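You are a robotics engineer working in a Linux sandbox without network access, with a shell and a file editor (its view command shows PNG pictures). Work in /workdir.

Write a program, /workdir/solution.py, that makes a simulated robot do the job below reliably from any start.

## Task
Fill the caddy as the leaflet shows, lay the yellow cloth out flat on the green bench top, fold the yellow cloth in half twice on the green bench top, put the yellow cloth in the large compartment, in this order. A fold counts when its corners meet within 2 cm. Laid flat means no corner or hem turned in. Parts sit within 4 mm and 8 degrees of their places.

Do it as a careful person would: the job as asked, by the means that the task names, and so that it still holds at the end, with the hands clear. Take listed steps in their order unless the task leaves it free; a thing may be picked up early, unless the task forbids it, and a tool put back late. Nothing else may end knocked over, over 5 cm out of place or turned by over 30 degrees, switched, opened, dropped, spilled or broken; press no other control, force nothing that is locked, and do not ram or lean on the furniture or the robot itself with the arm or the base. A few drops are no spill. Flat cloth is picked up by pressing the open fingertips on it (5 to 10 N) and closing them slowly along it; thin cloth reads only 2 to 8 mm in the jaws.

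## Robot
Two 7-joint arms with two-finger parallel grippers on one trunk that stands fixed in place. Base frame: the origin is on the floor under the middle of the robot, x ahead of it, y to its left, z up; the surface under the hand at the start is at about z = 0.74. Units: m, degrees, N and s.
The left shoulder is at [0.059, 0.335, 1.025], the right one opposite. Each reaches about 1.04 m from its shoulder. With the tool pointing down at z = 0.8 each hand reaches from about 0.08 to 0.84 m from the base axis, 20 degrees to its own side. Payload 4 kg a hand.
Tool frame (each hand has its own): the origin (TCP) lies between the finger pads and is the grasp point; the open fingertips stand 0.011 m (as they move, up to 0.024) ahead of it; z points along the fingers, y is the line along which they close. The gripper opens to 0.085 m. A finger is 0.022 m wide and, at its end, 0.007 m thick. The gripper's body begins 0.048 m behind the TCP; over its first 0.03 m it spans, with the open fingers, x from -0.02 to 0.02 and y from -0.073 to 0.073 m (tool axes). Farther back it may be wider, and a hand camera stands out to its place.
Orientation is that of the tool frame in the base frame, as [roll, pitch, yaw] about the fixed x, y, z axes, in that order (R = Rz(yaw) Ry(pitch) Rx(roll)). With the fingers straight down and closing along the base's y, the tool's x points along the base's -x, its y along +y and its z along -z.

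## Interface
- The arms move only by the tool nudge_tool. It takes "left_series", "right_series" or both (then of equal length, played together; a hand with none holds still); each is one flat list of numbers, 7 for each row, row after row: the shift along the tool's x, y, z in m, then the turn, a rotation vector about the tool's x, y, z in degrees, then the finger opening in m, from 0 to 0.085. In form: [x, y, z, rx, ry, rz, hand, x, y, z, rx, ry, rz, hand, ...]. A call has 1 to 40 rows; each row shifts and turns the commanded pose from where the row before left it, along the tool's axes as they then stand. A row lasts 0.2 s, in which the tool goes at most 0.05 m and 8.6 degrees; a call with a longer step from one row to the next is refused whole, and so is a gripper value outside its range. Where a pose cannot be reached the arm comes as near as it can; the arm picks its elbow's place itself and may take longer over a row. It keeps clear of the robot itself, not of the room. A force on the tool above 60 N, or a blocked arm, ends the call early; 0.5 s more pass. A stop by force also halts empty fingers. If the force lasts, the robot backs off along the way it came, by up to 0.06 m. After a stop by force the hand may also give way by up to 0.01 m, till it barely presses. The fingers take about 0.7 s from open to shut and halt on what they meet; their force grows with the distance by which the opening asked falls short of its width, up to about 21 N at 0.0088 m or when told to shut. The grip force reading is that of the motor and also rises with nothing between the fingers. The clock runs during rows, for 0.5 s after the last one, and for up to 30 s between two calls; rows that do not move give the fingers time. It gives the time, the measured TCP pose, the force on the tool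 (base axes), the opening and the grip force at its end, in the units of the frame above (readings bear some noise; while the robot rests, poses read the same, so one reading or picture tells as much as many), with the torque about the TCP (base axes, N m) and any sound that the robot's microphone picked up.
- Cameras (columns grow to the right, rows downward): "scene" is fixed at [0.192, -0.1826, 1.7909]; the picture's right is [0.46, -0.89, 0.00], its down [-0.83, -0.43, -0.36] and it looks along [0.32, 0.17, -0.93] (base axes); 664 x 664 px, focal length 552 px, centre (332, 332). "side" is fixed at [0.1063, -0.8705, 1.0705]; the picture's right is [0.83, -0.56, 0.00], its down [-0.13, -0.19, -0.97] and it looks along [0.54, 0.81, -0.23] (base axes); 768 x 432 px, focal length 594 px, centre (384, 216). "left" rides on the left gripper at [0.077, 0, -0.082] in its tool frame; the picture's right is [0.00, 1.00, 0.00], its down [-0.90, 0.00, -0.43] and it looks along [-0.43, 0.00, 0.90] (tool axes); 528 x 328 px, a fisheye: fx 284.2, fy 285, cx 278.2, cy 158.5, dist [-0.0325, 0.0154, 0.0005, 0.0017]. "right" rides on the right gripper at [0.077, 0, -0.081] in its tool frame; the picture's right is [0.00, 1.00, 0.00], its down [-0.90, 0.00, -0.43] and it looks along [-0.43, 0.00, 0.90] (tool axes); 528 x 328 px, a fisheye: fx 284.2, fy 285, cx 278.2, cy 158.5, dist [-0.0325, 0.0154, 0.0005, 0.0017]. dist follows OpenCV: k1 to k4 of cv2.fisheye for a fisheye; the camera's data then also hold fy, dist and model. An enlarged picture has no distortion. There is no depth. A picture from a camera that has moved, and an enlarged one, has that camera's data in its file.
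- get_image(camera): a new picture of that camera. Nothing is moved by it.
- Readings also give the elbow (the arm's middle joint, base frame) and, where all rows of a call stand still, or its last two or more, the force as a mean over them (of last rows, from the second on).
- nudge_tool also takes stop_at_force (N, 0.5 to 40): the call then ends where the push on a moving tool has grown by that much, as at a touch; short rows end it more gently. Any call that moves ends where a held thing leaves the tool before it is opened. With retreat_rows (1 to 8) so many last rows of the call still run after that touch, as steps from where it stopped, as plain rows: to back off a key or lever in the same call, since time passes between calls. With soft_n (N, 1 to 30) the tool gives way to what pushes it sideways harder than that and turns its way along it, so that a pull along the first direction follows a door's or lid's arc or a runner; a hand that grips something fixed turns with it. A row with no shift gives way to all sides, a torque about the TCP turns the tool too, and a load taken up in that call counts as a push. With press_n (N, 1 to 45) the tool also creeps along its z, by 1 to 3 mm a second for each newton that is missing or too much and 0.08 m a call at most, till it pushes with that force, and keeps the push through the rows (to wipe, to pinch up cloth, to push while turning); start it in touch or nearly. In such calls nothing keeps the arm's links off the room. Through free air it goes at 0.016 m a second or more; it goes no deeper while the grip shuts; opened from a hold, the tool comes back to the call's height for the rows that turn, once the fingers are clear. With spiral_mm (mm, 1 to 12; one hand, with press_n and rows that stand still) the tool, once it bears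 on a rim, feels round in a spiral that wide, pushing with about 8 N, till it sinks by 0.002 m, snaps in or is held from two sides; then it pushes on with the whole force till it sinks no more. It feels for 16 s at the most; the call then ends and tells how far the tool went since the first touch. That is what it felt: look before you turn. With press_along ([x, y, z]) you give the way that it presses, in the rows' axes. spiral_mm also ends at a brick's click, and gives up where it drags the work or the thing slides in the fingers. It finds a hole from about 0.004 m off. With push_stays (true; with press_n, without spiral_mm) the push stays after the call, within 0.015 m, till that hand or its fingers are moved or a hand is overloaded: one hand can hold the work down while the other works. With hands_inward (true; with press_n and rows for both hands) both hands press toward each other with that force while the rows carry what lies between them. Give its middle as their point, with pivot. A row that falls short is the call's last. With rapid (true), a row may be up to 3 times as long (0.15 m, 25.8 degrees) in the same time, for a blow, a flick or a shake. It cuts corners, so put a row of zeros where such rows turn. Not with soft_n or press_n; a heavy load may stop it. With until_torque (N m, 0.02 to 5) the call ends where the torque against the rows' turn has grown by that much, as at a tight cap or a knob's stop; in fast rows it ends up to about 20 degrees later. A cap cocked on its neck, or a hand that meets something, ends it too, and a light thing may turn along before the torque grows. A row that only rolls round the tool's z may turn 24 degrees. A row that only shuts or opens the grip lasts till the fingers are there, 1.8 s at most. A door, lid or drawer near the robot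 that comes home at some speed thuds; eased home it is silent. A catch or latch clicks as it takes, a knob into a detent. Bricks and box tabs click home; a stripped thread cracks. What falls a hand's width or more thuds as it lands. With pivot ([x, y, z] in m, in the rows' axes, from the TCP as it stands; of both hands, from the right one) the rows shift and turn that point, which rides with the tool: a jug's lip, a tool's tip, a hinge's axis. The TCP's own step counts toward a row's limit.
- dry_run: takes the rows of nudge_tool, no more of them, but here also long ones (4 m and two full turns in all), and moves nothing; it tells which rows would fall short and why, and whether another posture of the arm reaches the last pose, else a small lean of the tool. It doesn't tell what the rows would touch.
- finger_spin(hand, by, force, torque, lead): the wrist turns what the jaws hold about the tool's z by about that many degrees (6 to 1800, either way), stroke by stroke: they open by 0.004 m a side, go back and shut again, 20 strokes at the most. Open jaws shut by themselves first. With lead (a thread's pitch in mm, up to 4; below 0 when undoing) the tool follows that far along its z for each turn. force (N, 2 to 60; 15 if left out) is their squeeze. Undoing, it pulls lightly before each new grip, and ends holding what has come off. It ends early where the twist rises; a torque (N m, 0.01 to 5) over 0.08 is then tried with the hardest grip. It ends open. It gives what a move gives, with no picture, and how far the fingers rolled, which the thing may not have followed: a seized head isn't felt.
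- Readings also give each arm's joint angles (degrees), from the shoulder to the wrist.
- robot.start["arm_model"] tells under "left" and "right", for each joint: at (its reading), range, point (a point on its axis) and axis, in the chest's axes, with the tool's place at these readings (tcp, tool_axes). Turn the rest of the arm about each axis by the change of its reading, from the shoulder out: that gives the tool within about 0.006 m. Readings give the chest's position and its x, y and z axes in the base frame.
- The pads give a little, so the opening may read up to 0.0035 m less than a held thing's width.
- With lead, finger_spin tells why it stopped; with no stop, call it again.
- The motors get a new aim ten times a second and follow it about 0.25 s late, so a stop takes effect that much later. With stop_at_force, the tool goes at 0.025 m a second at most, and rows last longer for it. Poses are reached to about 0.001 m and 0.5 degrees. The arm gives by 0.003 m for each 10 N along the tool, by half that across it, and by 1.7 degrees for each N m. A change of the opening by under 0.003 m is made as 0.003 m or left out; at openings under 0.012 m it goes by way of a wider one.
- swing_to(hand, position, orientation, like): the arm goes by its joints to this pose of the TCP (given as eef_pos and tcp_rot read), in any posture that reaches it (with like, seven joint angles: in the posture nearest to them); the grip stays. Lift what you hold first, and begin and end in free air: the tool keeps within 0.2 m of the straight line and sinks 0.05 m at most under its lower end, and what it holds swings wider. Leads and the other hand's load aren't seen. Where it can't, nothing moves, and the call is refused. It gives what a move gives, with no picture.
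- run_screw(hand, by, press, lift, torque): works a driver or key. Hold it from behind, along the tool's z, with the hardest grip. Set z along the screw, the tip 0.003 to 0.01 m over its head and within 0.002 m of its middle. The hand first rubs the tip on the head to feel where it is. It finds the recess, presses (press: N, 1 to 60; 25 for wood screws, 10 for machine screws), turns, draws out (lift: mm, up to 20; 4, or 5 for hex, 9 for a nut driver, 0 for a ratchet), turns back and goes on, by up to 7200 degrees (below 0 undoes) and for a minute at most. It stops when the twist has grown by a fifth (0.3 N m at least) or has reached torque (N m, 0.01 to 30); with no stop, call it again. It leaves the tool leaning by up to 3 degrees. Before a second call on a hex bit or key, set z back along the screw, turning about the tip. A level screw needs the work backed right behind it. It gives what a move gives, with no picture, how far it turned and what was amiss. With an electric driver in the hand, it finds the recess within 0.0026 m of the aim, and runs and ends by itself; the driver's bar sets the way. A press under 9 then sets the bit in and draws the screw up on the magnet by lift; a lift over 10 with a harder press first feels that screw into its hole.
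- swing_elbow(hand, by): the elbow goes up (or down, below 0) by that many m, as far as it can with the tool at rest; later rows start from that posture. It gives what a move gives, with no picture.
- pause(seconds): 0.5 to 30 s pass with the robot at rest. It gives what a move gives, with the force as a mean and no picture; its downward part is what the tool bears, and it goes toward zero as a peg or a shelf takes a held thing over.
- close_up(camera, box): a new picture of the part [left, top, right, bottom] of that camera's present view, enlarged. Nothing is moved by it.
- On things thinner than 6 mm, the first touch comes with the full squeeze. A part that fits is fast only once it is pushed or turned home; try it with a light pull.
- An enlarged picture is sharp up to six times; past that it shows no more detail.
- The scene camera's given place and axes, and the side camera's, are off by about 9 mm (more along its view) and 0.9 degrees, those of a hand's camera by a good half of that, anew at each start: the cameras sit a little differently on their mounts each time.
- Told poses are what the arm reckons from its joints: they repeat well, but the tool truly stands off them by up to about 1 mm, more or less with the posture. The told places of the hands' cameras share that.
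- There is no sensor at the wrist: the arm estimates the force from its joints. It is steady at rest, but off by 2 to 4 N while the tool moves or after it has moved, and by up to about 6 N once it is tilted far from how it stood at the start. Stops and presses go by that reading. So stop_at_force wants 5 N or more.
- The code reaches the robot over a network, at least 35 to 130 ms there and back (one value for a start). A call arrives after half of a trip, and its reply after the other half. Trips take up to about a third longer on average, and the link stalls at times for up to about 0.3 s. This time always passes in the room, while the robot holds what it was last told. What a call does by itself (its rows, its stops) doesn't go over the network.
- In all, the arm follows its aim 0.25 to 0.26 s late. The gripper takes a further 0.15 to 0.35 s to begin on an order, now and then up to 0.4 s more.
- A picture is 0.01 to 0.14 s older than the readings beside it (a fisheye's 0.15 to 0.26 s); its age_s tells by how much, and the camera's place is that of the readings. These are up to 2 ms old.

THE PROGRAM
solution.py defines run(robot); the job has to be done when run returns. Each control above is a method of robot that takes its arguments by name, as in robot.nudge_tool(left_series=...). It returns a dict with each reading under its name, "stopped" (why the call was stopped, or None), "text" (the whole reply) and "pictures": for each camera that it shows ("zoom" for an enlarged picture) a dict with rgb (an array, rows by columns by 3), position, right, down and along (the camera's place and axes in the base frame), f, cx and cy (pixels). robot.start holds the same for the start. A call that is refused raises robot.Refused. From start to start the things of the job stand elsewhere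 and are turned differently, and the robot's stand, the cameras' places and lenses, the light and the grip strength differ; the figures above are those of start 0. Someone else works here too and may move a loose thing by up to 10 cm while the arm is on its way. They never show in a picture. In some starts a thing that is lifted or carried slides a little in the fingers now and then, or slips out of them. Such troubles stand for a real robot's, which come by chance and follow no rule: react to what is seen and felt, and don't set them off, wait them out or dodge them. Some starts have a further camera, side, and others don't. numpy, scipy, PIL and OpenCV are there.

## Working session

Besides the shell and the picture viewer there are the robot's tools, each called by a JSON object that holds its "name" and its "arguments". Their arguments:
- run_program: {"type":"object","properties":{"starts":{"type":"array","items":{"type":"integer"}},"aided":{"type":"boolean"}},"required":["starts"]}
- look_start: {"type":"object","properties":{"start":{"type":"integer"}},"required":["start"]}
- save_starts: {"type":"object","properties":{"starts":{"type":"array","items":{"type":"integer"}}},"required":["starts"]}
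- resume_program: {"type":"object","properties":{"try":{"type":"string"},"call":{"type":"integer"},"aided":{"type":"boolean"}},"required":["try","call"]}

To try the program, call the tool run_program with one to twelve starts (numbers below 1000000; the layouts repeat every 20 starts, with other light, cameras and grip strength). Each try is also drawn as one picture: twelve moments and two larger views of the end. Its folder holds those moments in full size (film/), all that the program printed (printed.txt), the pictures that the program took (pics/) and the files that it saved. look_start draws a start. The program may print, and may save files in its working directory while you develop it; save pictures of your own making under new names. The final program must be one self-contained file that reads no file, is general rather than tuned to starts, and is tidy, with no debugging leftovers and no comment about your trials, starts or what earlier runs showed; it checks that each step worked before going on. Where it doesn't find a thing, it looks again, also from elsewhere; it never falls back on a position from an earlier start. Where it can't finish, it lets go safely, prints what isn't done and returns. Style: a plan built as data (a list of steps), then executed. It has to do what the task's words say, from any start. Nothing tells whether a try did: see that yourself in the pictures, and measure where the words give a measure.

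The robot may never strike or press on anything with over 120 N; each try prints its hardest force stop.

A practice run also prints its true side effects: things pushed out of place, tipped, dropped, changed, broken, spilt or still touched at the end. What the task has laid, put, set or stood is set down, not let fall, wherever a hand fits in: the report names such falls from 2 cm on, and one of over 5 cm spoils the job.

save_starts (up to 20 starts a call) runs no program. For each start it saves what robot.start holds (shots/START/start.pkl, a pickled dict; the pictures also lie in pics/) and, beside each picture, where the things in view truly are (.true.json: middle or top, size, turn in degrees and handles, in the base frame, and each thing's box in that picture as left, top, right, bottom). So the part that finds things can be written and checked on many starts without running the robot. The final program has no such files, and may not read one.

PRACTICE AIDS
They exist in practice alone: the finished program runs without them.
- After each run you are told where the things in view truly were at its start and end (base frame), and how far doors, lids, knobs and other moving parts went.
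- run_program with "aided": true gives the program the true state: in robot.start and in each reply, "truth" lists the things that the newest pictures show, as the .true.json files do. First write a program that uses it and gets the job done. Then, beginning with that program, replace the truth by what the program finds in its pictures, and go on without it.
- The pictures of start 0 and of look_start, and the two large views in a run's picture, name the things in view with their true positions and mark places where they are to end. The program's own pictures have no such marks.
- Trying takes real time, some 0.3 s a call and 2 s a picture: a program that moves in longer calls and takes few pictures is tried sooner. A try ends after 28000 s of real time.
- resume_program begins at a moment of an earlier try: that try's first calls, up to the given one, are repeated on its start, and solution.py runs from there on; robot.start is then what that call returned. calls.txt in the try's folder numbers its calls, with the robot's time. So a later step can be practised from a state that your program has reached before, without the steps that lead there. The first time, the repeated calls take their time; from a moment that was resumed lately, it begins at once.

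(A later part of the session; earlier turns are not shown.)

```bash
cd /workdir; cat dev/src/80_cloth.py
```

```text
# ---------------------------------------------------------------- spreading, folding and stowing the cloth

TRAIL = Lay(0.36, 0.2, face=-1, course=(
    (0.418, 0, 0.378, 65, 90), (0.202, 0, 0.18, 40, 67), (0.018, 0, 0.01, 0, 20),
    (0.012, 0.021, 0.01, 0, 20), (0.005, -0.021, 0.01, 0, 20), (0, 0, 0.01, 0, 20)))
FETCH = Lay(0.26, 0.2, face=-1, hoist=True, course=((0.32, 0, 0.31, 65, 90), (0.15, 0, 0.13, 40, 67), (0, 0, 0.01, 0, 20)))
SPREAD = Lay(0.275, CLOTH_SIDE, face=-1, course=(
    (0.355, 0, 0.292, 65, 90), (0.275, 0, 0.255, 58, 86), (0.143, 0, 0.138, 40, 63), (0.03, 0, 0.008, 0, 12),
    (0.02, 0.035, 0.008, 0, 12), (0.008, -0.035, 0.008, 0, 12), (0, 0, 0.008, 0, 12)))
FIRST_FOLD = Lay(0.135, CLOTH_SIDE, hoist=True, course=(
    (0.235, 0, 0.153, 65, 90), (0.135, 0, 0.115, 58, 86), (0.062, 0, 0.068, 40, 76), (0, 0, 0.013, 0, 38)))
STOW = Lay(0.18, 0.21, course=((0.3, 0, 0.06, 0, 35), (0.2, 0, 0.06, 0, 35), (0.1, 0, 0.045, 0, 30), (0, 0, 0.019, 0, 13)))
CORNER_GAP = CLOTH_SIDE - np.sqrt(2) * NIP_DEPTH
# For cloth in so many layers: the least and the most that its outline measures when it lies neatly.
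NEAT = {1: ((0.284, 0.284), (0.306, 0.306)), 2: ((0.284, 0.141), (0.307, 0.156)), 4: ((0.143, 0.143), (0.1605, 0.158))}


def second_fold(edge):
    """The Lay that draws the doubled strip in over the bench's end, this far back, which combs its corners out."""
    return Lay(0.138, CLOTH_SIDE / 2, hoist=True, course=(
        (edge + 0.04, 0, 0.158, 65, 90), (edge + 0.04, 0, 0.07, 65, 90), (edge - 0.03, 0, 0.055, 55, 85),
        (edge - 0.14, 0, 0.03, 10, 45), (0, 0, 0.016, 0, 38)))


class Spoilt(Exception):
    """The cloth has to be laid out anew."""


class Folder:
    """Spreads the cloth, folds it and puts it into the caddy."""

    GOES = 60

    def __init__(self, place):
        self.place, self.rig, self.bench = place, place.rig, place.bench
        self.planner = Planner(place)
        self.dice = np.random.default_rng(0)
        self.home = self.find_home()
        self.where = Spot(self.bench.cloth.middle(self.home), 90.0)
        self.views, self.sheet, self.layers = [], None, 0
        self.last = None                # the Move by which it was laid
        self.closed = None              # the way from its middle to the side or corner that its folds have closed
        self.hand = 0                   # 1 or -1, for the two mirror images in which it can lie folded twice
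        self.misses = []                # where the fingers got no hold since it was laid
        self.wiped = []                 # the Lacks that were wiped since then

    def find_home(self):
        """The middle of the roomiest place on the bench that is handy for both arms."""
        grid = block(np.arange(0.35, 0.7, 0.01), np.arange(-0.2, 0.4, 0.01), [0.0])[:, :2]
        room = np.minimum(self.planner.room(grid), self.bench.inset(grid))
        return grid[np.argmin(length(grid - (0.5, 0.05)) + 3 * np.maximum(0.22 - room, 0))]

    # ---- looking

    def see(self, floor=BENCH):
        """The cloth as it lies now."""
        for shift in ((0.0, 0.0), (-0.06, 0.03), None):
            self.sheet = self.look(floor)
            if self.sheet is not None:
                note(self,self.sheet)
                return self.sheet
            if shift is not None:
                self.place.survey(shift)
                self.where = replace(self.where, xy=self.bench.cloth.middle(self.home))
        raise Trouble("the cloth is not in sight")

    def look(self, floor):
        """The cloth, if it is about where it was, from as many views as it takes to see all its outline."""
        arm = self.rig.left if self.where.xy[1] > -0.05 else self.rig.right
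        heading = min((self.where.yaw + 90, self.where.yaw - 90), key=lambda h: abs(wrap(h - arm.aim.heading)))
        views, target = [], self.where.xy
        for _ in range(4):
            views.append(self.place.look_at(arm, at_height(target, BENCH), 0.46, heading, None))
            sheet = self.outline(views, floor, 0.45, 0.002)
            if sheet is None:
                return None
            pixels = views[-1].project(at_height(sheet.line, floor))
            box = np.clip([pixels.min(0) - 16, pixels.max(0) + 16], 0, views[-1].rgb.shape[1::-1])
            views[-1:] = [self.place.eyes[arm].look(box.ravel()), views[-1]]
            self.where = sheet.spot
            if not len(sheet.unseen):
                break
            target = (sheet.spot.xy + sheet.unseen.mean(0)) / 2
        self.views = views
        return self.outline(views, floor, 0.26, 0.001)

    def outline(self, views, floor, reach, cell):
        chart = Chart(views, floor + 0.003, self.where.xy, reach, cell)
        lines = chart.outlines(is_yellow(chart))
        return Sheet(chart, lines[0]) if lines and area(lines[0]) > 0.004 else None

    def has_moved(self, sheet, arms):
        """Whether the hands' cameras show the cloth anywhere else than where it was seen."""
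        chart = Chart([self.place.eyes[arm].look(None) for arm in arms], BENCH + 0.003, self.where.xy, 0.3, 0.002)
        gaps = sheet.patch.gap(chart.points)
        astray = (is_green(chart) & (gaps < -0.007)) | (is_yellow(chart) & (gaps > 0.03))
        log('  astray',int(astray.sum()*4))
        return astray.sum() * chart.cell ** 2 > 0.0006

    # ---- handling

    def come_over(self, holds, opening):
        """Brings the hands over their Nips."""
        for arm in set(self.place.arms) - {hold.arm for hold in holds}:
            self.place.park(arm)
        sheet, self.sheet = self.sheet, None
        for hold in sorted(holds, key=lambda hold: length(hold.arm.aim.pos[:2] - self.where.xy)):
            self.place.reach(hold.arm, hold.on_bench(0.06, opening), opening=opening, speed=0.24, still=2)
        if self.layers and self.has_moved(sheet, [hold.arm for hold in holds]):
            raise Mishap("it is not where it was")

    def stroke(self, holds, openings):
        """Presses the fingertips down and runs them through these openings."""
        self.rig.move({hold.arm: [hold.on_bench(0.006, openings[0])] for hold in holds}, speed=0.15)
        asked = [openings[0]] * 3 + list(openings) + [openings[-1]] * 2
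        reached = [openings[0]] * 5 + list(openings)
        self.rig.play({hold.arm: [(hold.on_bench(0.006, now), next_) for now, next_ in zip(reached, asked)]
                       for hold in holds}, press_n=holds[0].nip.press)

    @staticmethod
    def holding(move):
        return all(hold.nip.wad[0] < hold.arm.width < hold.nip.wad[1] for hold in move.holds)

    def run(self, *keys, **options):
        """Runs the hands through key poses; returns why they stopped, or None."""
        return self.rig.move({arm: [poses[arm] for poses in keys] for arm in keys[0]}, short=True, **options)

    def shake_off(self, poses, **options):
        """Takes the hands to poses, also where cloth leaves the fingers on the way."""
        for _ in range(3):
            if not let_slip(self.run(poses, **options)):
                break

    def carry(self, move, keys, **options):
        """Runs the held cloth through key poses."""
        stopped = self.run(*keys, **options)
        if not self.holding(move):
            raise Mishap("it slipped out of the fingers")
        if stopped or any(length(arm.pose.pos - pose.pos) > 0.02 for arm, pose in keys[-1].items()):
            log('STOPPED',stopped,[round(length(arm.pose.pos-pose.pos),3) for arm,pose in keys[-1].items()])
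            raise Mishap("the hands did not get through with it")

    def pinch(self, move, height):
        """Pinches the cloth up under the hands and lifts it a little."""
        span = move.holds[0].nip.span
        self.stroke(move.holds, np.linspace(span, 0.0, int(span / 0.0065) + 2))
        w=[h.arm.width for h in move.holds]
        self.rig.play({hold.arm: [(hold.arm.aim.shifted(0.001 * min(row, 6) * UP), 0.0) for row in range(1, 9)]
                       for hold in move.holds})
        v=[h.arm.width for h in move.holds]
        if self.holding(move):
            self.run(move.over_nips(height), speed=0.1)
        log('  lifted',w,v,[h.arm.width for h in move.holds])
        if not self.holding(move):
            self.misses += [hold.nip.point for hold in move.holds if hold.arm.width < hold.nip.wad[0]]
            self.let_go(move)
            raise Mishap("the fingers did not get hold of it")

    def let_go(self, move, low=0.012, high=0.1):
        """Lets go of the cloth where it was taken up."""
        self.shake_off(move.over_nips(low), speed=0.1)
        self.rig.grip({hold.arm: 0.03 for hold in move.holds}, 3)
        self.shake_off(move.over_nips(high))

    def put_back(self, move):
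        """Sets what the hands still hold down in the middle of the bench."""
        shift = self.home - np.mean([hold.nip.point for hold in move.holds], 0)
        move = replace(move, holds=[replace(hold, nip=replace(hold.nip, point=hold.nip.point + shift, floor=0.0))
                                    for hold in move.holds])
        self.where = replace(self.where, xy=self.home)
        self.last, self.misses, self.wiped = None, [], []
        self.shake_off({hold.arm: hold.arm.aim.at(max(hold.arm.aim.pos[2], BENCH + 0.09)) for hold in move.holds})
        self.shake_off(move.approach()[0])
        self.let_go(move)

    def tauten(self, move, gap):
        """Draws the hands apart till the cloth is taut, to this gap at most; returns the Move with the gap reached."""
        stopped = self.run(replace(move, gap=gap).poses(move.lay.course[0]), speed=0.03, stop_at_force=6)
        tips = [hold.arm.pose.pos + fingertip(0.0) * hold.arm.pose.axes[:, 2] for hold in move.holds]
        log('  taut',bool(stopped),round(move.gap,3),round(length(tips[0]-tips[1]),3))
        return replace(move, gap=min(length(tips[0] - tips[1]) - 0.004 * bool(stopped), gap))

    def release(self, move):
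        """Opens the leaning fingers so that the lower one stays where it is, and draws them away."""
        lay = move.lay
        rise = 0.55 * toward(lay.course[-1][-1])[1]
        steps = list(zip((0, 0, 0.008, 0.016, 0.024), (0.008, 0.016, 0.024, 0.024, 0.024)))
        self.rig.play({hold.arm: [(hold.arm.aim.shifted(rise * now * UP), asked) for now, asked in steps]
                       for hold in move.holds})
        for stage in lay.parting:
            self.shake_off(move.poses(stage, 0.024), speed=0.1)
        self.where = Spot(move.lane.place([lay.hang / 2 - 0.01, 0.0]), move.lane.yaw + 90 * (lay.width > lay.hang))
        self.last, self.misses, self.wiped = move, [], []

    def perform(self, move, gap=0.0):
        """Takes the cloth up, draws it out to a gap, lays it along its lane and lets go of it."""
        log('move',[(h.arm.side,h.facing,h.pitch,h.nip.point.round(3).tolist()) for h in move.holds],round(move.gap,3),move.lane.xy,round(move.lane.yaw),'face',move.lay.face)
        MOVES.append((len(SHOTS),[(h.nip.point,h.nip.inward) for h in move.holds],move.lane.xy,move.lane.yaw))
        self.come_over(move.holds, move.holds[0].nip.span)
        if not self.planner.feasible(move, {hold.arm: hold.arm.joints for hold in move.holds}):
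            raise Mishap("the arms stand awkwardly")
        self.pinch(move, 0.05)
        self.lay(move, gap)

    def lay(self, move, gap=0.0):
        try:
            self.carry(move, [*move.approach(), move.poses(move.lay.course[0])], speed=0.15, still=2)
            drawn = self.tauten(move, gap) if gap > move.gap + 0.002 else move
            self.carry(drawn, [drawn.poses(stage) for stage in move.lay.course[1:]], speed=0.1, still=1)
            log('  laid',[h.arm.width for h in move.holds],*[h.arm.force.round() for h in move.holds])
        except Mishap:
            self.put_back(move)
            raise
        self.release(drawn)

    # ---- spreading

    def missed(self, nip):
        """How often the fingers have got no hold about there."""
        return sum(length(nip.point - point) < 0.025 for point in self.misses)

    @staticmethod
    def pairs(sheet):
        """Pairs of Nips worth lifting the cloth by: (worth, left Nip, right Nip, gap to draw them out to)."""
        for one, other in itertools.permutations(sheet.corners, 2):
            chord = one.tip - other.tip
            body = unit(-across(chord))
            if (sheet.line.mean(0) - one.tip) @ body > 0 and 0.17 < length(chord) < CLOTH_SIDE + 0.008:
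                square = min(one.inward @ unit(body - unit(chord)), other.inward @ unit(body + unit(chord)))
                worth = one.trust * other.trust * np.exp(square - 1)
                yield worth, Nip.at_corner(one, -45), Nip.at_corner(other, 45), CORNER_GAP + 0.003
        for corner, way in itertools.product(sheet.corners, (1, -1)):
            run = min(sheet.straight(corner, way) - 0.02, 0.25)
            if run > 0.16:
                nips = (Nip.at_corner(corner, -45 * way), Nip.at_hem(*sheet.hem_point(corner, way, run)))
                yield (0.12 * corner.trust * run / CLOTH_SIDE, *nips[::way], 0.0)

    def hang_out(self, sheet):
        """Lifts the cloth by two promising places and lays it out again; tells whether there are any."""
        pairs = [(worth * 0.3 ** (self.missed(left) + self.missed(right)), left, right, gap)
                 for worth, left, right, gap in self.pairs(sheet)]
        options = [(worth * weight * self.dice.uniform(0.75, 1.0), face, *rest) for worth, *rest in pairs
                   for face, weight in ((-1, 1.0), (1, 0.3 if sheet.cover > 0.8 else 0.65)) if worth > 0.04]
        for worth, face, left, right, gap in sorted(options, key=lambda option: -option[0])[:10]:
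            span = min(length(left.point - right.point), CORNER_GAP)
            move = self.planner.move_home((left, right), span, replace(SPREAD, face=face), self.home)
            if move is not None:
                log('pair',round(worth,2),'hem' if gap==0 else '')
                self.perform(move, gap)
                return True
            log('  no move for',round(worth,2),face)
        return False

    def toss(self, sheet):
        """Lifts the cloth by one of its likeliest corners and trails it over the bench."""
        corners = sorted(sheet.corners, key=lambda corner: corner.angle - 100 * corner.trust + self.dice.uniform(0, 30)
                         + 40 * self.missed(Nip.at_corner(corner)))
        for corner, face in itertools.product(corners if len(self.misses) < 4 else [], (-1, 1)):
            nip = Nip.at_corner(corner)
            if self.missed(nip):
                nip = replace(nip, point=nip.point + 0.008 * nip.inward, span=0.06, roll=5)
            move = self.planner.move_home((nip,), 0.0, replace(TRAIL, face=face), self.home)
            if move is not None:
                log('toss',round(corner.angle),round(corner.trust,2))
                return self.perform(move)
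        self.fetch(sheet)

    def fetch(self, sheet):
        """Lifts the cloth wherever a hand can, on the bench or in the large compartment, and trails it over the bench."""
        points = sheet.chart.points[::10, ::10].reshape(-1, 2)
        inside = self.bench.compartment_room(points)
        ease = np.minimum(np.maximum(inside, self.planner.room(points)) - 0.04, -sheet.patch.gap(points))
        for k in np.argsort(-ease * self.dice.uniform(0.5, 1.0, len(ease)))[:min(12, np.sum(ease > 0.005))]:
            floor = CADDY_FLOOR - BENCH if inside[k] > 0 else 0.0
            nip = Nip(points[k], toward(self.dice.uniform(0, 360)), span=0.06, still=0.0, floor=floor)
            move = self.planner.move_home((nip,), 0.0, FETCH, self.home)
            if move is not None:
                log('fetch')
                return self.perform(move)
        raise Trouble("no hand can take the cloth up")

    def wipe(self, lacks):
        """Strokes the cloth out toward one or two Lacks, which flattens ridges and what is turned up there."""
        for choice in [*itertools.combinations(lacks, 2), *itertools.combinations(lacks, 1)]:
            nips = [Nip(lack.point + min(0.058 + lack.depth, 0.082) * lack.inward, lack.inward, span=0.084, roll=-2, press=7)
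                    for lack in choice]
            for crew in self.planner.crews(nips, 0.05)[:1]:
                holds = [hold for hold, _ in crew]
                log('wipe',[(h.arm.side,h.pitch,h.nip.point.round(3).tolist()) for h in holds])
                MOVES.append((len(SHOTS),[(h.nip.point,h.nip.inward) for h in holds],holds[0].nip.point,0))
                self.wiped += choice
                self.come_over(holds, 0.0)
                self.stroke(holds, np.linspace(0.0, 0.084, 11))
                self.shake_off({hold.arm: hold.on_bench(0.06, 0.084) for hold in holds})
                return True
        return False

    def worth_wiping(self, lack):
        """Whether what lacks lies on top, and has given way to every stroke so far."""
        before = [other.depth for other in self.wiped if length(other.point - lack.point) < 0.05]
        return lack.ruffled and lack.depth < min([0.055, *before]) - 0.004

    def spread(self):
        covers, self.layers, self.wiped = [], 0, []
        for go in range(self.GOES):
            try:
                sheet = self.see()
                allowed = min(0.007 + 0.0002 * go, 0.012)
                lacks = [lack for lack in sheet.lacks((CLOTH_SIDE, CLOTH_SIDE)) if lack.depth > allowed]
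                log('  lacks',[(int(l.depth*1000),'R'*int(l.ruffled)) for l in lacks[:5]])
                if not lacks:
                    return
                if sheet.cover > 0.8 and len(self.wiped) < 6 and self.wipe(list(filter(self.worth_wiping, lacks))[:3]):
                    continue
                covers.append(sheet.cover)
                stuck = len(covers) > 2 and max(covers[-2:]) < min(covers[-3] + 0.05, 0.75)
                if stuck or sheet.cover < 0.33 or not self.hang_out(sheet):
                    covers = []
                    self.toss(sheet)
            except Mishap as mishap:
                print(f"cloth: {mishap}")
                log('MISHAP',mishap)
                self.place.retire()
        raise Trouble("the cloth does not come to lie flat")

    # ---- folding

    def expect(self, layers, floor=BENCH, shear=0.0):
        """Looks at the cloth, which should lie neatly in so many layers, but for a share of `shear`."""
        sheet = self.sheet if self.sheet is not None else self.see(floor)
        least, most = NEAT[layers]
        lack = sheet.lacks(CLOTH_SIDE * np.array({1: (1, 1), 2: (1, 0.5), 4: (0.5, 0.5)}[layers]))[0].depth
        fill = area(sheet.line) / sheet.size.prod()
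        log('expect',layers,(sheet.size*1000).round(),'lack',round(lack*1000),'fill %.3f'%fill)
        if np.any(sheet.size < least) or np.any(sheet.size * (1 - shear) > most) or lack > 0.0125 or fill < 0.93 - shear:
            raise Spoilt("it does not lie as it should")
        self.layers = layers
        return sheet

    def fold_once(self):
        """Pinches the flat cloth up along its middle with both hands and lays it down doubled."""
        spot, gap, options = self.expect(1).spot, CLOTH_SIDE - 0.037, []
        for trail in (toward(spot.yaw + turn) for turn in (0, 90, 180, 270)):
            nips = [Nip.at_crease(spot.xy + side * gap / 2 * across(trail), trail, 0.0009, 11) for side in (1, -1)]
            move = self.planner.move_home(nips, gap * 1.023, FIRST_FOLD, self.home)
            if move is not None:
                curled_below = self.last is not None and trail @ toward(self.last.lane.yaw) > -0.5
                options.append((sum(abs(hold.pitch) for hold in move.holds) + abs(wrap(move.lane.yaw - bearing(trail))) / 10
                                + 15 * curled_below + self.dice.uniform(0, 5), move))
        if not options:
            raise Spoilt("the hands cannot reach its middle")
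        move = min(options, key=lambda option: option[0])[1]
        log('fold 1 along last trail',self.last and round(move.holds[0].nip.inward@toward(self.last.lane.yaw),1))
        self.perform(move)
        self.closed = -toward(move.lane.yaw)
        self.expect(2)

    def combing_lanes(self, holds):
        """Lanes that run in from the bench's left end, with room for the folded cloth and for towing it off."""
        end, lanes = self.bench.left_end(), []
        for edge, aside in itertools.product(np.arange(0.26, 0.6, 0.04), np.arange(-0.26, 0.2, 0.03)):
            lane = replace(end, xy=end.place([-edge, aside]))
            swept = lane.place(block(np.linspace(-0.06, edge - 0.11, 8), (-0.075, 0.075), [0.0]))
            room = min(self.planner.room(swept).min(), self.bench.inset(swept).min())
            crowded = max(0.06 - room, 0) + max(0.2 - self.bench.caddy.gap(lane.xy, CADDY_SIZE), 0) / 4
            if room > 0.015 and holds[0].arm is self.rig.left:
                turn = abs(wrap(lane.yaw - bearing(holds[0].nip.inward)))
                cost = length(lane.xy - (0.45, 0.12)) + 4 * crowded + turn / 1000 + self.dice.uniform(0, 0.02)
                lanes.append((cost, second_fold(edge), lane))
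        return sorted(lanes, key=lambda lane: lane[0])[:16]

    def crease(self, hold):
        """Pinches a ridge up and lets it down again."""
        move = Move((hold,), 0.0, FIRST_FOLD, self.where)
        self.come_over([hold], hold.nip.span)
        self.pinch(move, 0.04)
        self.let_go(move, 0.006, 0.05)

    def fold_again(self):
        """Pinches the doubled cloth up at its middle with one hand and lays it down doubled again.

        A pinch there would get the upper layer only, so a ridge is first raised at the fold, where the layers are one.
        """
        sheet = self.expect(2)
        spot, spine = sheet.spot, toward(sheet.spot.yaw + 90)
        spine *= np.sign(spine @ self.closed) * (sheet.size[1] / 2 - 0.012)
        for trail in sorted((toward(spot.yaw + turn) for turn in (0, 180)), key=lambda way: -way[1]):
            move = self.planner.move((Nip.at_crease(spot.xy, trail, 0.003, 7),), 0.0, self.combing_lanes)
            if move is not None:
                log('fold 2')
                self.crease(replace(move.holds[0], nip=Nip.at_crease(spot.xy + spine, trail, 0.003, 9)))
                self.rig.move({arm: [pose] for arm, pose in move.over_nips(0.05, 0.042).items()}, openings={move.holds[0].arm: 0.042})
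                self.pinch(move, 0.05)
                self.lay(move)
                self.hand = np.sign(cross2(trail, self.closed))
                self.closed = toward(move.lane.yaw + 135 * self.hand)
                self.expect(4)
                return
        raise Spoilt("the hand cannot reach its middle")

    # ---- stowing

    def towing_lanes(self, holds):
        """Lanes along the large compartment's diagonals to which the cloth can be towed."""
        caddy, start, lanes = self.bench.caddy, holds[0].nip.point, []
        middle = caddy.place(COMPARTMENT[0])
        for turn, skew in itertools.product((45, 135, 225, 315), (0, 7, -7, 14, -14)):
            yaw = caddy.yaw + turn + skew
            lane = Spot(middle - 0.08 * toward(yaw), yaw)
            head = lane.place(STOW.course[0][:2])
            path = np.vstack([np.linspace(start, head, 10), np.linspace(head, middle, 5)])
            room = min(self.bench.leaflet.gap(path).min() - 0.04, self.bench.inset(path).min())
            bend = abs(wrap(bearing(start - head) - yaw))
            if room > 0.02 and bend < 100:
                lanes.append((bend / 200 + abs(skew) / 80 + 6 * max(0.1 - room, 0), STOW, lane))
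        return lanes

    def stow(self):
        """Takes the folded cloth by its closed corner and tows it over the wall into the large compartment."""
        sheet = self.expect(4)
        self.place.sight_caddy()
        inward = min((toward(sheet.spot.yaw + turn) for turn in (45, 135, 225, 315)), key=lambda way: way @ self.closed)
        tip = sheet.spot.place(np.sign(sheet.spot.local(sheet.spot.xy - inward)) * sheet.size / 2)
        tip += inward * np.min((sheet.line - tip) @ inward)
        nip = Nip(tip + 0.03 * inward, inward, slant=9 * self.hand, span=0.041, wad=(0.0009, 0.012), press=9)
        move = self.planner.move((nip,), 0.0, self.towing_lanes, Tow)
        if move is None:
            raise Spoilt("no hand can tow it to the caddy")
        self.perform(move)
        self.expect(4, CADDY_FLOOR, 0.04)
        if self.bench.compartment_room(self.outline(self.views, CADDY_TOP, 0.2, 0.002).line).min() < -0.004:
            raise Spoilt("it does not lie within the compartment")
```

```bash
cd /workdir; cat dev/src/10_motion.py
```

```text
"""Fill a shoe care caddy, then spread, fold and stow its cloth, with two arms."""
import itertools
from dataclasses import dataclass, field, replace
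from functools import cached_property
from typing import Callable

import cv2
import numpy as np
from scipy import ndimage
from scipy.optimize import least_squares, minimize
from scipy.spatial import cKDTree
from scipy.spatial.transform import Rotation

SIDES = ("left", "right")
UP = np.array([0.0, 0.0, 1.0])
BENCH = 0.74
WIDE_OPEN = 0.085


class Trouble(Exception):
    """A step cannot go on as planned."""


class Mishap(Exception):
    """Something went amiss that a fresh look and another go can mend."""


# ---------------------------------------------------------------- geometry

def unit(vector):
    vector = np.asarray(vector, float)
    return vector / (np.linalg.norm(vector, axis=-1, keepdims=True) + 1e-12)


def length(vector):
    return np.linalg.norm(vector, axis=-1)


def wrap(angle, period=360.0):
    return (angle + period / 2) % period - period / 2


def bearing(vector):
    return float(np.degrees(np.arctan2(vector[1], vector[0])))


def toward(angle):
    return np.array([np.cos(np.radians(angle)), np.sin(np.radians(angle))])


def across(vector):
    """The vector turned a quarter turn to the left."""
    vector = np.asarray(vector)
    return np.stack([-vector[..., 1], vector[..., 0]], -1)


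def cross2(a, b):
    return a[..., 0] * b[..., 1] - a[..., 1] * b[..., 0]


def at_height(points, z):
    points = np.asarray(points, float)[..., :2]
    return np.concatenate([points, np.broadcast_to(z, points.shape[:-1])[..., None]], -1)


def spin(angle):
    c, s = toward(angle)
    return np.array([[c, -s, 0.0], [s, c, 0.0], [0.0, 0.0, 1.0]])


def turn_matrix(rotvec):
    return cv2.Rodrigues(np.asarray(rotvec, float))[0]


def turn_vector(matrix):
    return Rotation.from_matrix(matrix).as_rotvec()


def block(xs, ys, zs):
    """The corners of a box."""
    return np.array(list(itertools.product(xs, ys, zs)))


@dataclass(frozen=True)
class Spot:
    """A place and a turn on the level."""
    xy: np.ndarray
    yaw: float = 0.0

    def place(self, points):
        points = np.asarray(points, float)
        size = points.shape[-1]
        return points @ spin(self.yaw)[:size, :size].T + at_height(self.xy, 0.0)[:size]

    def local(self, points):
        return (np.asarray(points)[..., :2] - self.xy) @ spin(self.yaw)[:2, :2]

    def gap(self, points, size):
        """How far points lie outside a rectangle of this size that stands here."""
        over = np.abs(self.local(points)) - np.asarray(size[:2]) / 2
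        return length(np.maximum(over, 0.0)) + np.minimum(over.max(-1), 0.0)


FINGERS_DOWN = np.diag([-1.0, 1.0, -1.0])


@dataclass(frozen=True)
class Pose:
    """A tool pose: the hand's camera looks along `heading`; `lean` tips the tool about the base's x and y."""
    pos: np.ndarray
    heading: float = 0.0
    lean: np.ndarray = field(default_factory=lambda: np.zeros(2))

    @property
    def axes(self):
        return turn_matrix(np.radians([*self.lean, 0.0])) @ spin(self.heading) @ FINGERS_DOWN

    @staticmethod
    def from_axes(pos, axes):
        pivot = np.cross(-UP, axes[:, 2])
        lean = unit(pivot) * np.arctan2(length(pivot), -axes[2, 2])
        upright = turn_matrix(-lean) @ axes
        return Pose(np.array(pos, float), bearing(-upright[:, 0]), np.degrees(lean[:2]))

    def shifted(self, shift):
        return replace(self, pos=self.pos + shift)

    def at(self, z):
        return replace(self, pos=at_height(self.pos, z))

    def blend(self, other, share):
        return Pose(self.pos + share * (other.pos - self.pos),
                    self.heading + share * (other.heading - self.heading),
                    self.lean + share * (other.lean - self.lean))


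def lean_toward(direction, angle):
    """The lean that swings the fingertips toward a level direction."""
    return -across(unit(np.asarray(direction)[:2])) * angle


def fingertip(opening):
    """How far the fingertips stand ahead of the TCP."""
    return np.sqrt(0.0605 ** 2 - (opening / 2 - 0.0052) ** 2) - 0.0367


# Balls (x, y, z, radius in the tool frame) that stand for the fingers, the gripper, its camera and the wrist.
HAND_BALLS = np.array([(0, 0.025, 0, 0.025), (0, -0.025, 0, 0.025), (0, 0.04, -0.05, 0.035), (0, -0.04, -0.05, 0.035),
                       (0, 0, -0.11, 0.05), (0.077, 0, -0.095, 0.035), (0, 0, -0.22, 0.09)])


def with_tips_at(point, heading, lean=np.zeros(2), opening=0.0):
    """The pose that has the point midway between the fingertips."""
    pose = Pose(np.asarray(point, float), heading, lean)
    return pose.shifted(-fingertip(opening) * pose.axes[:, 2])


# ---------------------------------------------------------------- arms

class Arm:
    """One arm's kinematics, its commanded pose and its latest readings."""

    ELBOW_CHOICES = (-30, -10, -50, 10, -70, 30)

    def __init__(self, side, start):
        self.side = side
        self.sign = 1.0 if side == "left" else -1.0
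        model = start["arm_model"][side]
        chest, origin = np.array(start["chest axes"]).T, np.array(start["chest position"])
        self.reference = np.radians(model["at"])
        self.limits = np.radians(model["range"])
        self.points = np.array(model["point"]) @ chest.T + origin
        self.pivots = unit(np.array(model["axis"]) @ chest.T)
        self.tcp = chest @ model["tcp"] + origin
        self.tool = Rotation.from_matrix(chest @ np.array(model["tool_axes"]).T).as_matrix()
        tip, self.straight_axes, joints, _ = self.forward(np.zeros(7))
        self.shoulder = at_height(joints[0], joints[1][2])
        self.links = np.diff([joints[1][2], joints[3][2], joints[5][2], tip[2]])
        self.room = lambda pose: 1.0
        self.take_readings(start)
        self.aim = self.pose
        self.opening = min(self.width, WIDE_OPEN)

    def take_readings(self, reply):
        axes = Rotation.from_euler("xyz", reply[f"{self.side}_tcp_rot"], degrees=True).as_matrix()
        self.pose = Pose.from_axes(reply[f"{self.side}_eef_pos"], axes)
        self.joints = np.radians(reply[f"{self.side}_joint angles"])
        self.width = reply[f"{self.side}_grip_width"]
        self.force = np.array(reply.get(f"{self.side}_mean force", reply[f"{self.side}_contact_force"]))

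    def forward(self, joints):
        turn, shift, points, pivots = np.eye(3), np.zeros(3), [], []
        for angle, point, pivot in zip(joints - self.reference, self.points, self.pivots):
            points.append(turn @ point + shift)
            pivots.append(turn @ pivot)
            step = turn_matrix(pivot * angle)
            shift = shift + turn @ (point - step @ point)
            turn = turn @ step
        return turn @ self.tcp + shift, turn @ self.tool, np.array(points), np.array(pivots)

    def settle(self, joints, pose):
        """The nearest joint angles that give the pose, or None."""
        goal = pose.axes
        for _ in range(12):
            tip, axes, points, pivots = self.forward(joints)
            error = np.concatenate([pose.pos - tip, 0.3 * cv2.Rodrigues(goal @ axes.T)[0].ravel()])
            if length(error) < 3e-4:
                return joints
            jacobian = np.vstack([np.cross(pivots, tip - points).T, 0.3 * pivots.T])
            step = jacobian.T @ np.linalg.solve(jacobian @ jacobian.T + 1e-5 * np.eye(6), error)
            joints = joints + step * min(1.0, 0.4 / np.abs(step).max())
        return None

    def margin(self, joints):
        """Degrees left to the nearest joint limit."""
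        return float(np.degrees(np.minimum(joints - self.limits[:, 0], self.limits[:, 1] - joints).min()))

    def posture_with(self, pose, elbow):
        """Joint angles for a pose with the third joint at about `elbow` degrees, or None."""
        upper, fore, hand = self.links
        reach = pose.pos - hand * pose.axes[:, 2] - self.shoulder
        bend = (reach @ reach - upper ** 2 - fore ** 2) / (2 * upper * fore)
        if abs(bend) > 0.995:
            return None
        q3, q4 = np.radians(elbow), np.arccos(bend)
        out, aside, along = fore * np.sin(q4) * np.cos(q3), fore * np.sin(q4) * np.sin(q3), upper + fore * bend
        if abs(reach[2]) > np.hypot(out, along):
            return None
        q2 = np.arccos(reach[2] / np.hypot(out, along)) - np.arctan2(out, along)
        ahead = out * np.cos(q2) + along * np.sin(q2)
        q1 = np.arctan2(aside, ahead) - self.sign * np.arctan2(reach[1], reach[0])
        joints = np.array([q1, q2, q3, q4, 0.0, 0.0, 0.0])
        wrist = self.straight_axes @ self.forward(joints)[1].T @ pose.axes @ self.straight_axes.T
        joints[4:] = (self.sign * np.arctan2(wrist[1, 2], wrist[0, 2]), np.arccos(np.clip(wrist[2, 2], -1, 1)),
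                      self.sign * np.arctan2(wrist[2, 1], -wrist[2, 0]))
        return self.settle(joints, pose)

    def posture(self, pose, margin=8.0):
        """Comfortable joint angles for a pose that is clear of the room, or None."""
        if self.room(pose) < 0.004:
            return None
        for elbow in self.ELBOW_CHOICES:
            joints = self.posture_with(pose, elbow)
            if joints is not None and self.margin(joints) >= margin:
                return joints
        return None

    def follow(self, joints, poses, margin=3.0):
        """The joint angles after running through the poses, or None where a joint runs out."""
        for pose in poses:
            joints = self.settle(joints, pose)
            if joints is None or self.margin(joints) < margin:
                return None
        return joints

    def wind(self, joints, start, goal, short=False):
        """The goal with its heading unwrapped for a straight move from start, and the joints there."""
        least = wrap(goal.heading - start.heading)
        for change in (least,) if short else (least, least - np.copysign(360.0, least)):
            end = replace(goal, heading=start.heading + change)
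            count = 1 + int(max(length(end.pos - start.pos) / 0.08, abs(change) / 30,
                                length(end.lean - start.lean) / 20))
            poses = [start.blend(end, (k + 1) / count) for k in range(count)]
            reached = self.follow(joints, poses, min(3.0, self.margin(joints)))
            if reached is not None and min(map(self.room, poses)) > min(0.0, self.room(start) - 0.002):
                return end, reached
        return None, None

    def run_through(self, route):
        """The joint angles after going along these straight legs from where the arm is, or None."""
        pose, joints = self.aim, self.joints
        for goal in route:
            pose, joints = self.wind(joints, pose, goal)
            if pose is None:
                return None
        return joints

    def can_run(self, route):
        return self.run_through(route) is not None

    def arrival(self, goal, height, otherwise):
        """The joint angles with which the arm would get to a goal by one of its routes."""
        return next((joints for route in self.routes(goal, height) if (joints := self.run_through(route)) is not None),
                    otherwise)

    @property
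    def strained(self):
        """Whether the elbow or the wrist has wandered far from its comfortable posture."""
        return abs(np.degrees(self.joints[2]) - self.ELBOW_CHOICES[0]) > 38 or abs(np.degrees(self.joints[4])) > 100

    def spare_reach(self, wrists):
        """How far places of the wrist lie within its reach."""
        distance = length(wrists - self.shoulder)
        return np.minimum(self.links[:2].sum() - distance, distance - 0.29)

    def around(self, azimuth, radius, z):
        return at_height(self.shoulder[:2] + radius * toward(azimuth), z)

    def raised(self, pose, height):
        """The pose at this height or more, drawn toward the middle of the arm's range as far as its reach needs."""
        pose = pose.at(max(pose.pos[2], height))
        middle = Pose(self.around(bearing(pose.pos - self.shoulder), 0.5, pose.pos[2]), pose.heading)
        options = (pose.blend(middle, share) for share in (0.0, 0.1, 0.2, 0.4, 0.7))
        return next((option for option in options if self.posture(option) is not None), middle)

    def routes(self, goal, height):
        """Ways to a goal that cross over at this height or more, the plainest first."""
        start = self.aim
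        up, over = self.raised(start, height), self.raised(goal, height)
        yield [up, over, goal]
        azimuth = np.mean([bearing(pose.pos - self.shoulder) for pose in (start, goal)])
        middle = self.around(azimuth, 0.5, max(height, min(up.pos[2], over.pos[2])))
        for heading in (start.heading, goal.heading, self.sign * 140):
            yield [up, Pose(middle, heading), over, goal]
        for share in (0.5, 0.0):
            yield [replace(up, lean=up.lean * share), Pose(middle, self.sign * 140), over, goal]


def eased(count):
    """Shares of a move after each of its rows, starting and ending gently."""
    ramp = np.arange(1, count + 1)
    speed = np.minimum(np.minimum(ramp, ramp[::-1]) / 2.5, 1.0)
    return np.cumsum(speed) / speed.sum()


def rows_needed(start, goal, speed):
    steps = max(length(goal.pos - start.pos) / (0.2 * speed),
                (abs(goal.heading - start.heading) + length(goal.lean - start.lean)) / 8.0)
    return next(n for n in itertools.count(max(1, int(steps))) if np.diff(eased(n), prepend=0).max() * steps <= 1)


def let_slip(stopped):
    """Whether a move was stopped because something left the fingers."""
    return bool(stopped) and "left the tool" in stopped


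class Rig:
    """The robot's controls, in base-frame poses."""

    def __init__(self, robot):
        self.robot = robot
        self.arms = {side: Arm(side, robot.start) for side in SIDES}
        self.left, self.right = self.arms["left"], self.arms["right"]

    def other(self, arm):
        return self.right if arm is self.left else self.left

    def call(self, control, **arguments):
        try:
            reply = getattr(self.robot, control)(**arguments)
        except self.robot.Refused as refusal:
            for arm in self.arms.values():
                arm.aim = arm.pose
            raise Mishap(f"a move was refused ({refusal})") from refusal
        for arm in self.arms.values():
            arm.take_readings(reply)
        return reply

    def rest(self, seconds=0.5):
        self.call("pause", seconds=seconds)

    def play(self, tracks, **options):
        """Runs {arm: [(pose, opening), ...]} row by row; returns why it stopped, or None."""
        total = len(next(iter(tracks.values())))
        size = int(np.ceil(total / np.ceil(total / 40)))
        for first in range(0, total, size):
            series = {}
            for arm, track in tracks.items():
                rows = []
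                for pose, opening in track[first:first + size]:
                    axes = arm.aim.axes
                    rows += [*(axes.T @ (pose.pos - arm.aim.pos)), *np.degrees(turn_vector(axes.T @ pose.axes)),
                             min(max(opening, 0.0), WIDE_OPEN)]
                    arm.aim, arm.opening = pose, opening
                series[f"{arm.side}_series"] = [round(float(value), 6) for value in rows]
            stopped = self.call("nudge_tool", **series, **options)["stopped"]
            for arm in tracks:
                off = np.degrees(length(turn_vector(arm.aim.axes.T @ arm.pose.axes)))
                if stopped or "press_n" in options or length(arm.aim.pos - arm.pose.pos) > 0.008 or off > 3:
                    arm.aim = arm.pose
            if stopped:
                return stopped
        return None

    def move(self, routes, speed=0.2, openings=None, still=0, short=False, **options):
        """Moves {arm: [poses]} along straight legs, the arms in step; returns why it stopped, or None.

        Unless `short`, a hand turns the long way round where its wrist needs that.
        """
        openings = {arm: (openings or {}).get(arm, arm.opening) for arm in routes}
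        tracks = {arm: [] for arm in routes}
        last = {arm: (arm.aim, arm.joints) for arm in routes}
        for goals in zip(*routes.values()):
            legs = {}
            for arm, goal in zip(routes, goals):
                start, joints = last[arm]
                last[arm] = arm.wind(joints, start, goal, short)
                if last[arm][0] is None:
                    log('  unreachable?',arm.side,goal.pos,round(goal.heading),goal.lean.round())
                    last[arm] = replace(goal, heading=start.heading + wrap(goal.heading - start.heading)), joints
                legs[arm] = (start, last[arm][0])
            count = max(rows_needed(start, goal, speed) for start, goal in legs.values())
            for arm, (start, goal) in legs.items():
                tracks[arm] += [(start.blend(goal, share), openings[arm]) for share in eased(count)]
        for track in tracks.values():
            track += track[-1:] * still
        return self.play(tracks, **options)

    def go(self, arm, *poses, opening=None, **options):
        return self.move({arm: poses}, openings=None if opening is None else {arm: opening}, **options)

    def grip(self, openings, rows=1):
        """Changes the openings {arm: opening} in so many rows, with the tools at rest."""
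        self.play({arm: [(arm.aim, value) for value in np.linspace(arm.opening, opening, rows + 1)[1:]]
                   for arm, opening in openings.items()})

    def feel(self, arm, goal, expected):
        """Moves toward a goal till the tool touches; a touch above the height expected is felt for once more."""
        for _ in range(2):
            touched = self.go(arm, goal, speed=0.03, stop_at_force=7)
            if not touched or arm.pose.pos[2] < expected + 0.002:
                break
        return bool(touched)

    def bear_down(self, arm, poses, newtons):
        """Runs through poses, one a row, while pressing straight down."""
        down = [float(value) for value in -arm.aim.axes[2]]
        self.play({arm: [(pose, arm.opening) for pose in poses]}, press_n=newtons, press_along=down)

    def swing(self, arm, pose, joints):
        """Goes by the joints to a pose, in the posture given."""
        angles = Rotation.from_matrix(pose.axes).as_euler("xyz", degrees=True)
        reply = self.call("swing_to", hand=arm.side, position=[float(v) for v in pose.pos],
                          orientation=[float(v) for v in angles], like=[float(v) for v in np.degrees(joints)])
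        arm.aim = arm.pose if reply["stopped"] or length(arm.pose.pos - pose.pos) > 0.008 else pose
        return reply["stopped"]

    def travel(self, arm, goal, height, **options):
        """Rises to a height, crosses over and comes down to the goal."""
        route = next(filter(arm.can_run, arm.routes(goal, height)), None)
        if route is None:
            raise Mishap(f"the {arm.side} arm finds no way to {np.round(goal.pos, 3)}")
        return self.go(arm, *route, **options)

    def trim(self, arm, goal):
        """Takes out what the measured pose is off from the goal."""
        for _ in range(3):
            shift, turn = goal.pos - arm.pose.pos, goal.axes @ arm.pose.axes.T
            if length(shift) < 4e-4 and length(turn_vector(turn)) < np.radians(0.15):
                break
            aim = Pose.from_axes(arm.aim.pos + 0.8 * shift, turn_matrix(0.8 * turn_vector(turn)) @ arm.aim.axes)
            self.play({arm: [(aim, arm.opening)] * 2})
```

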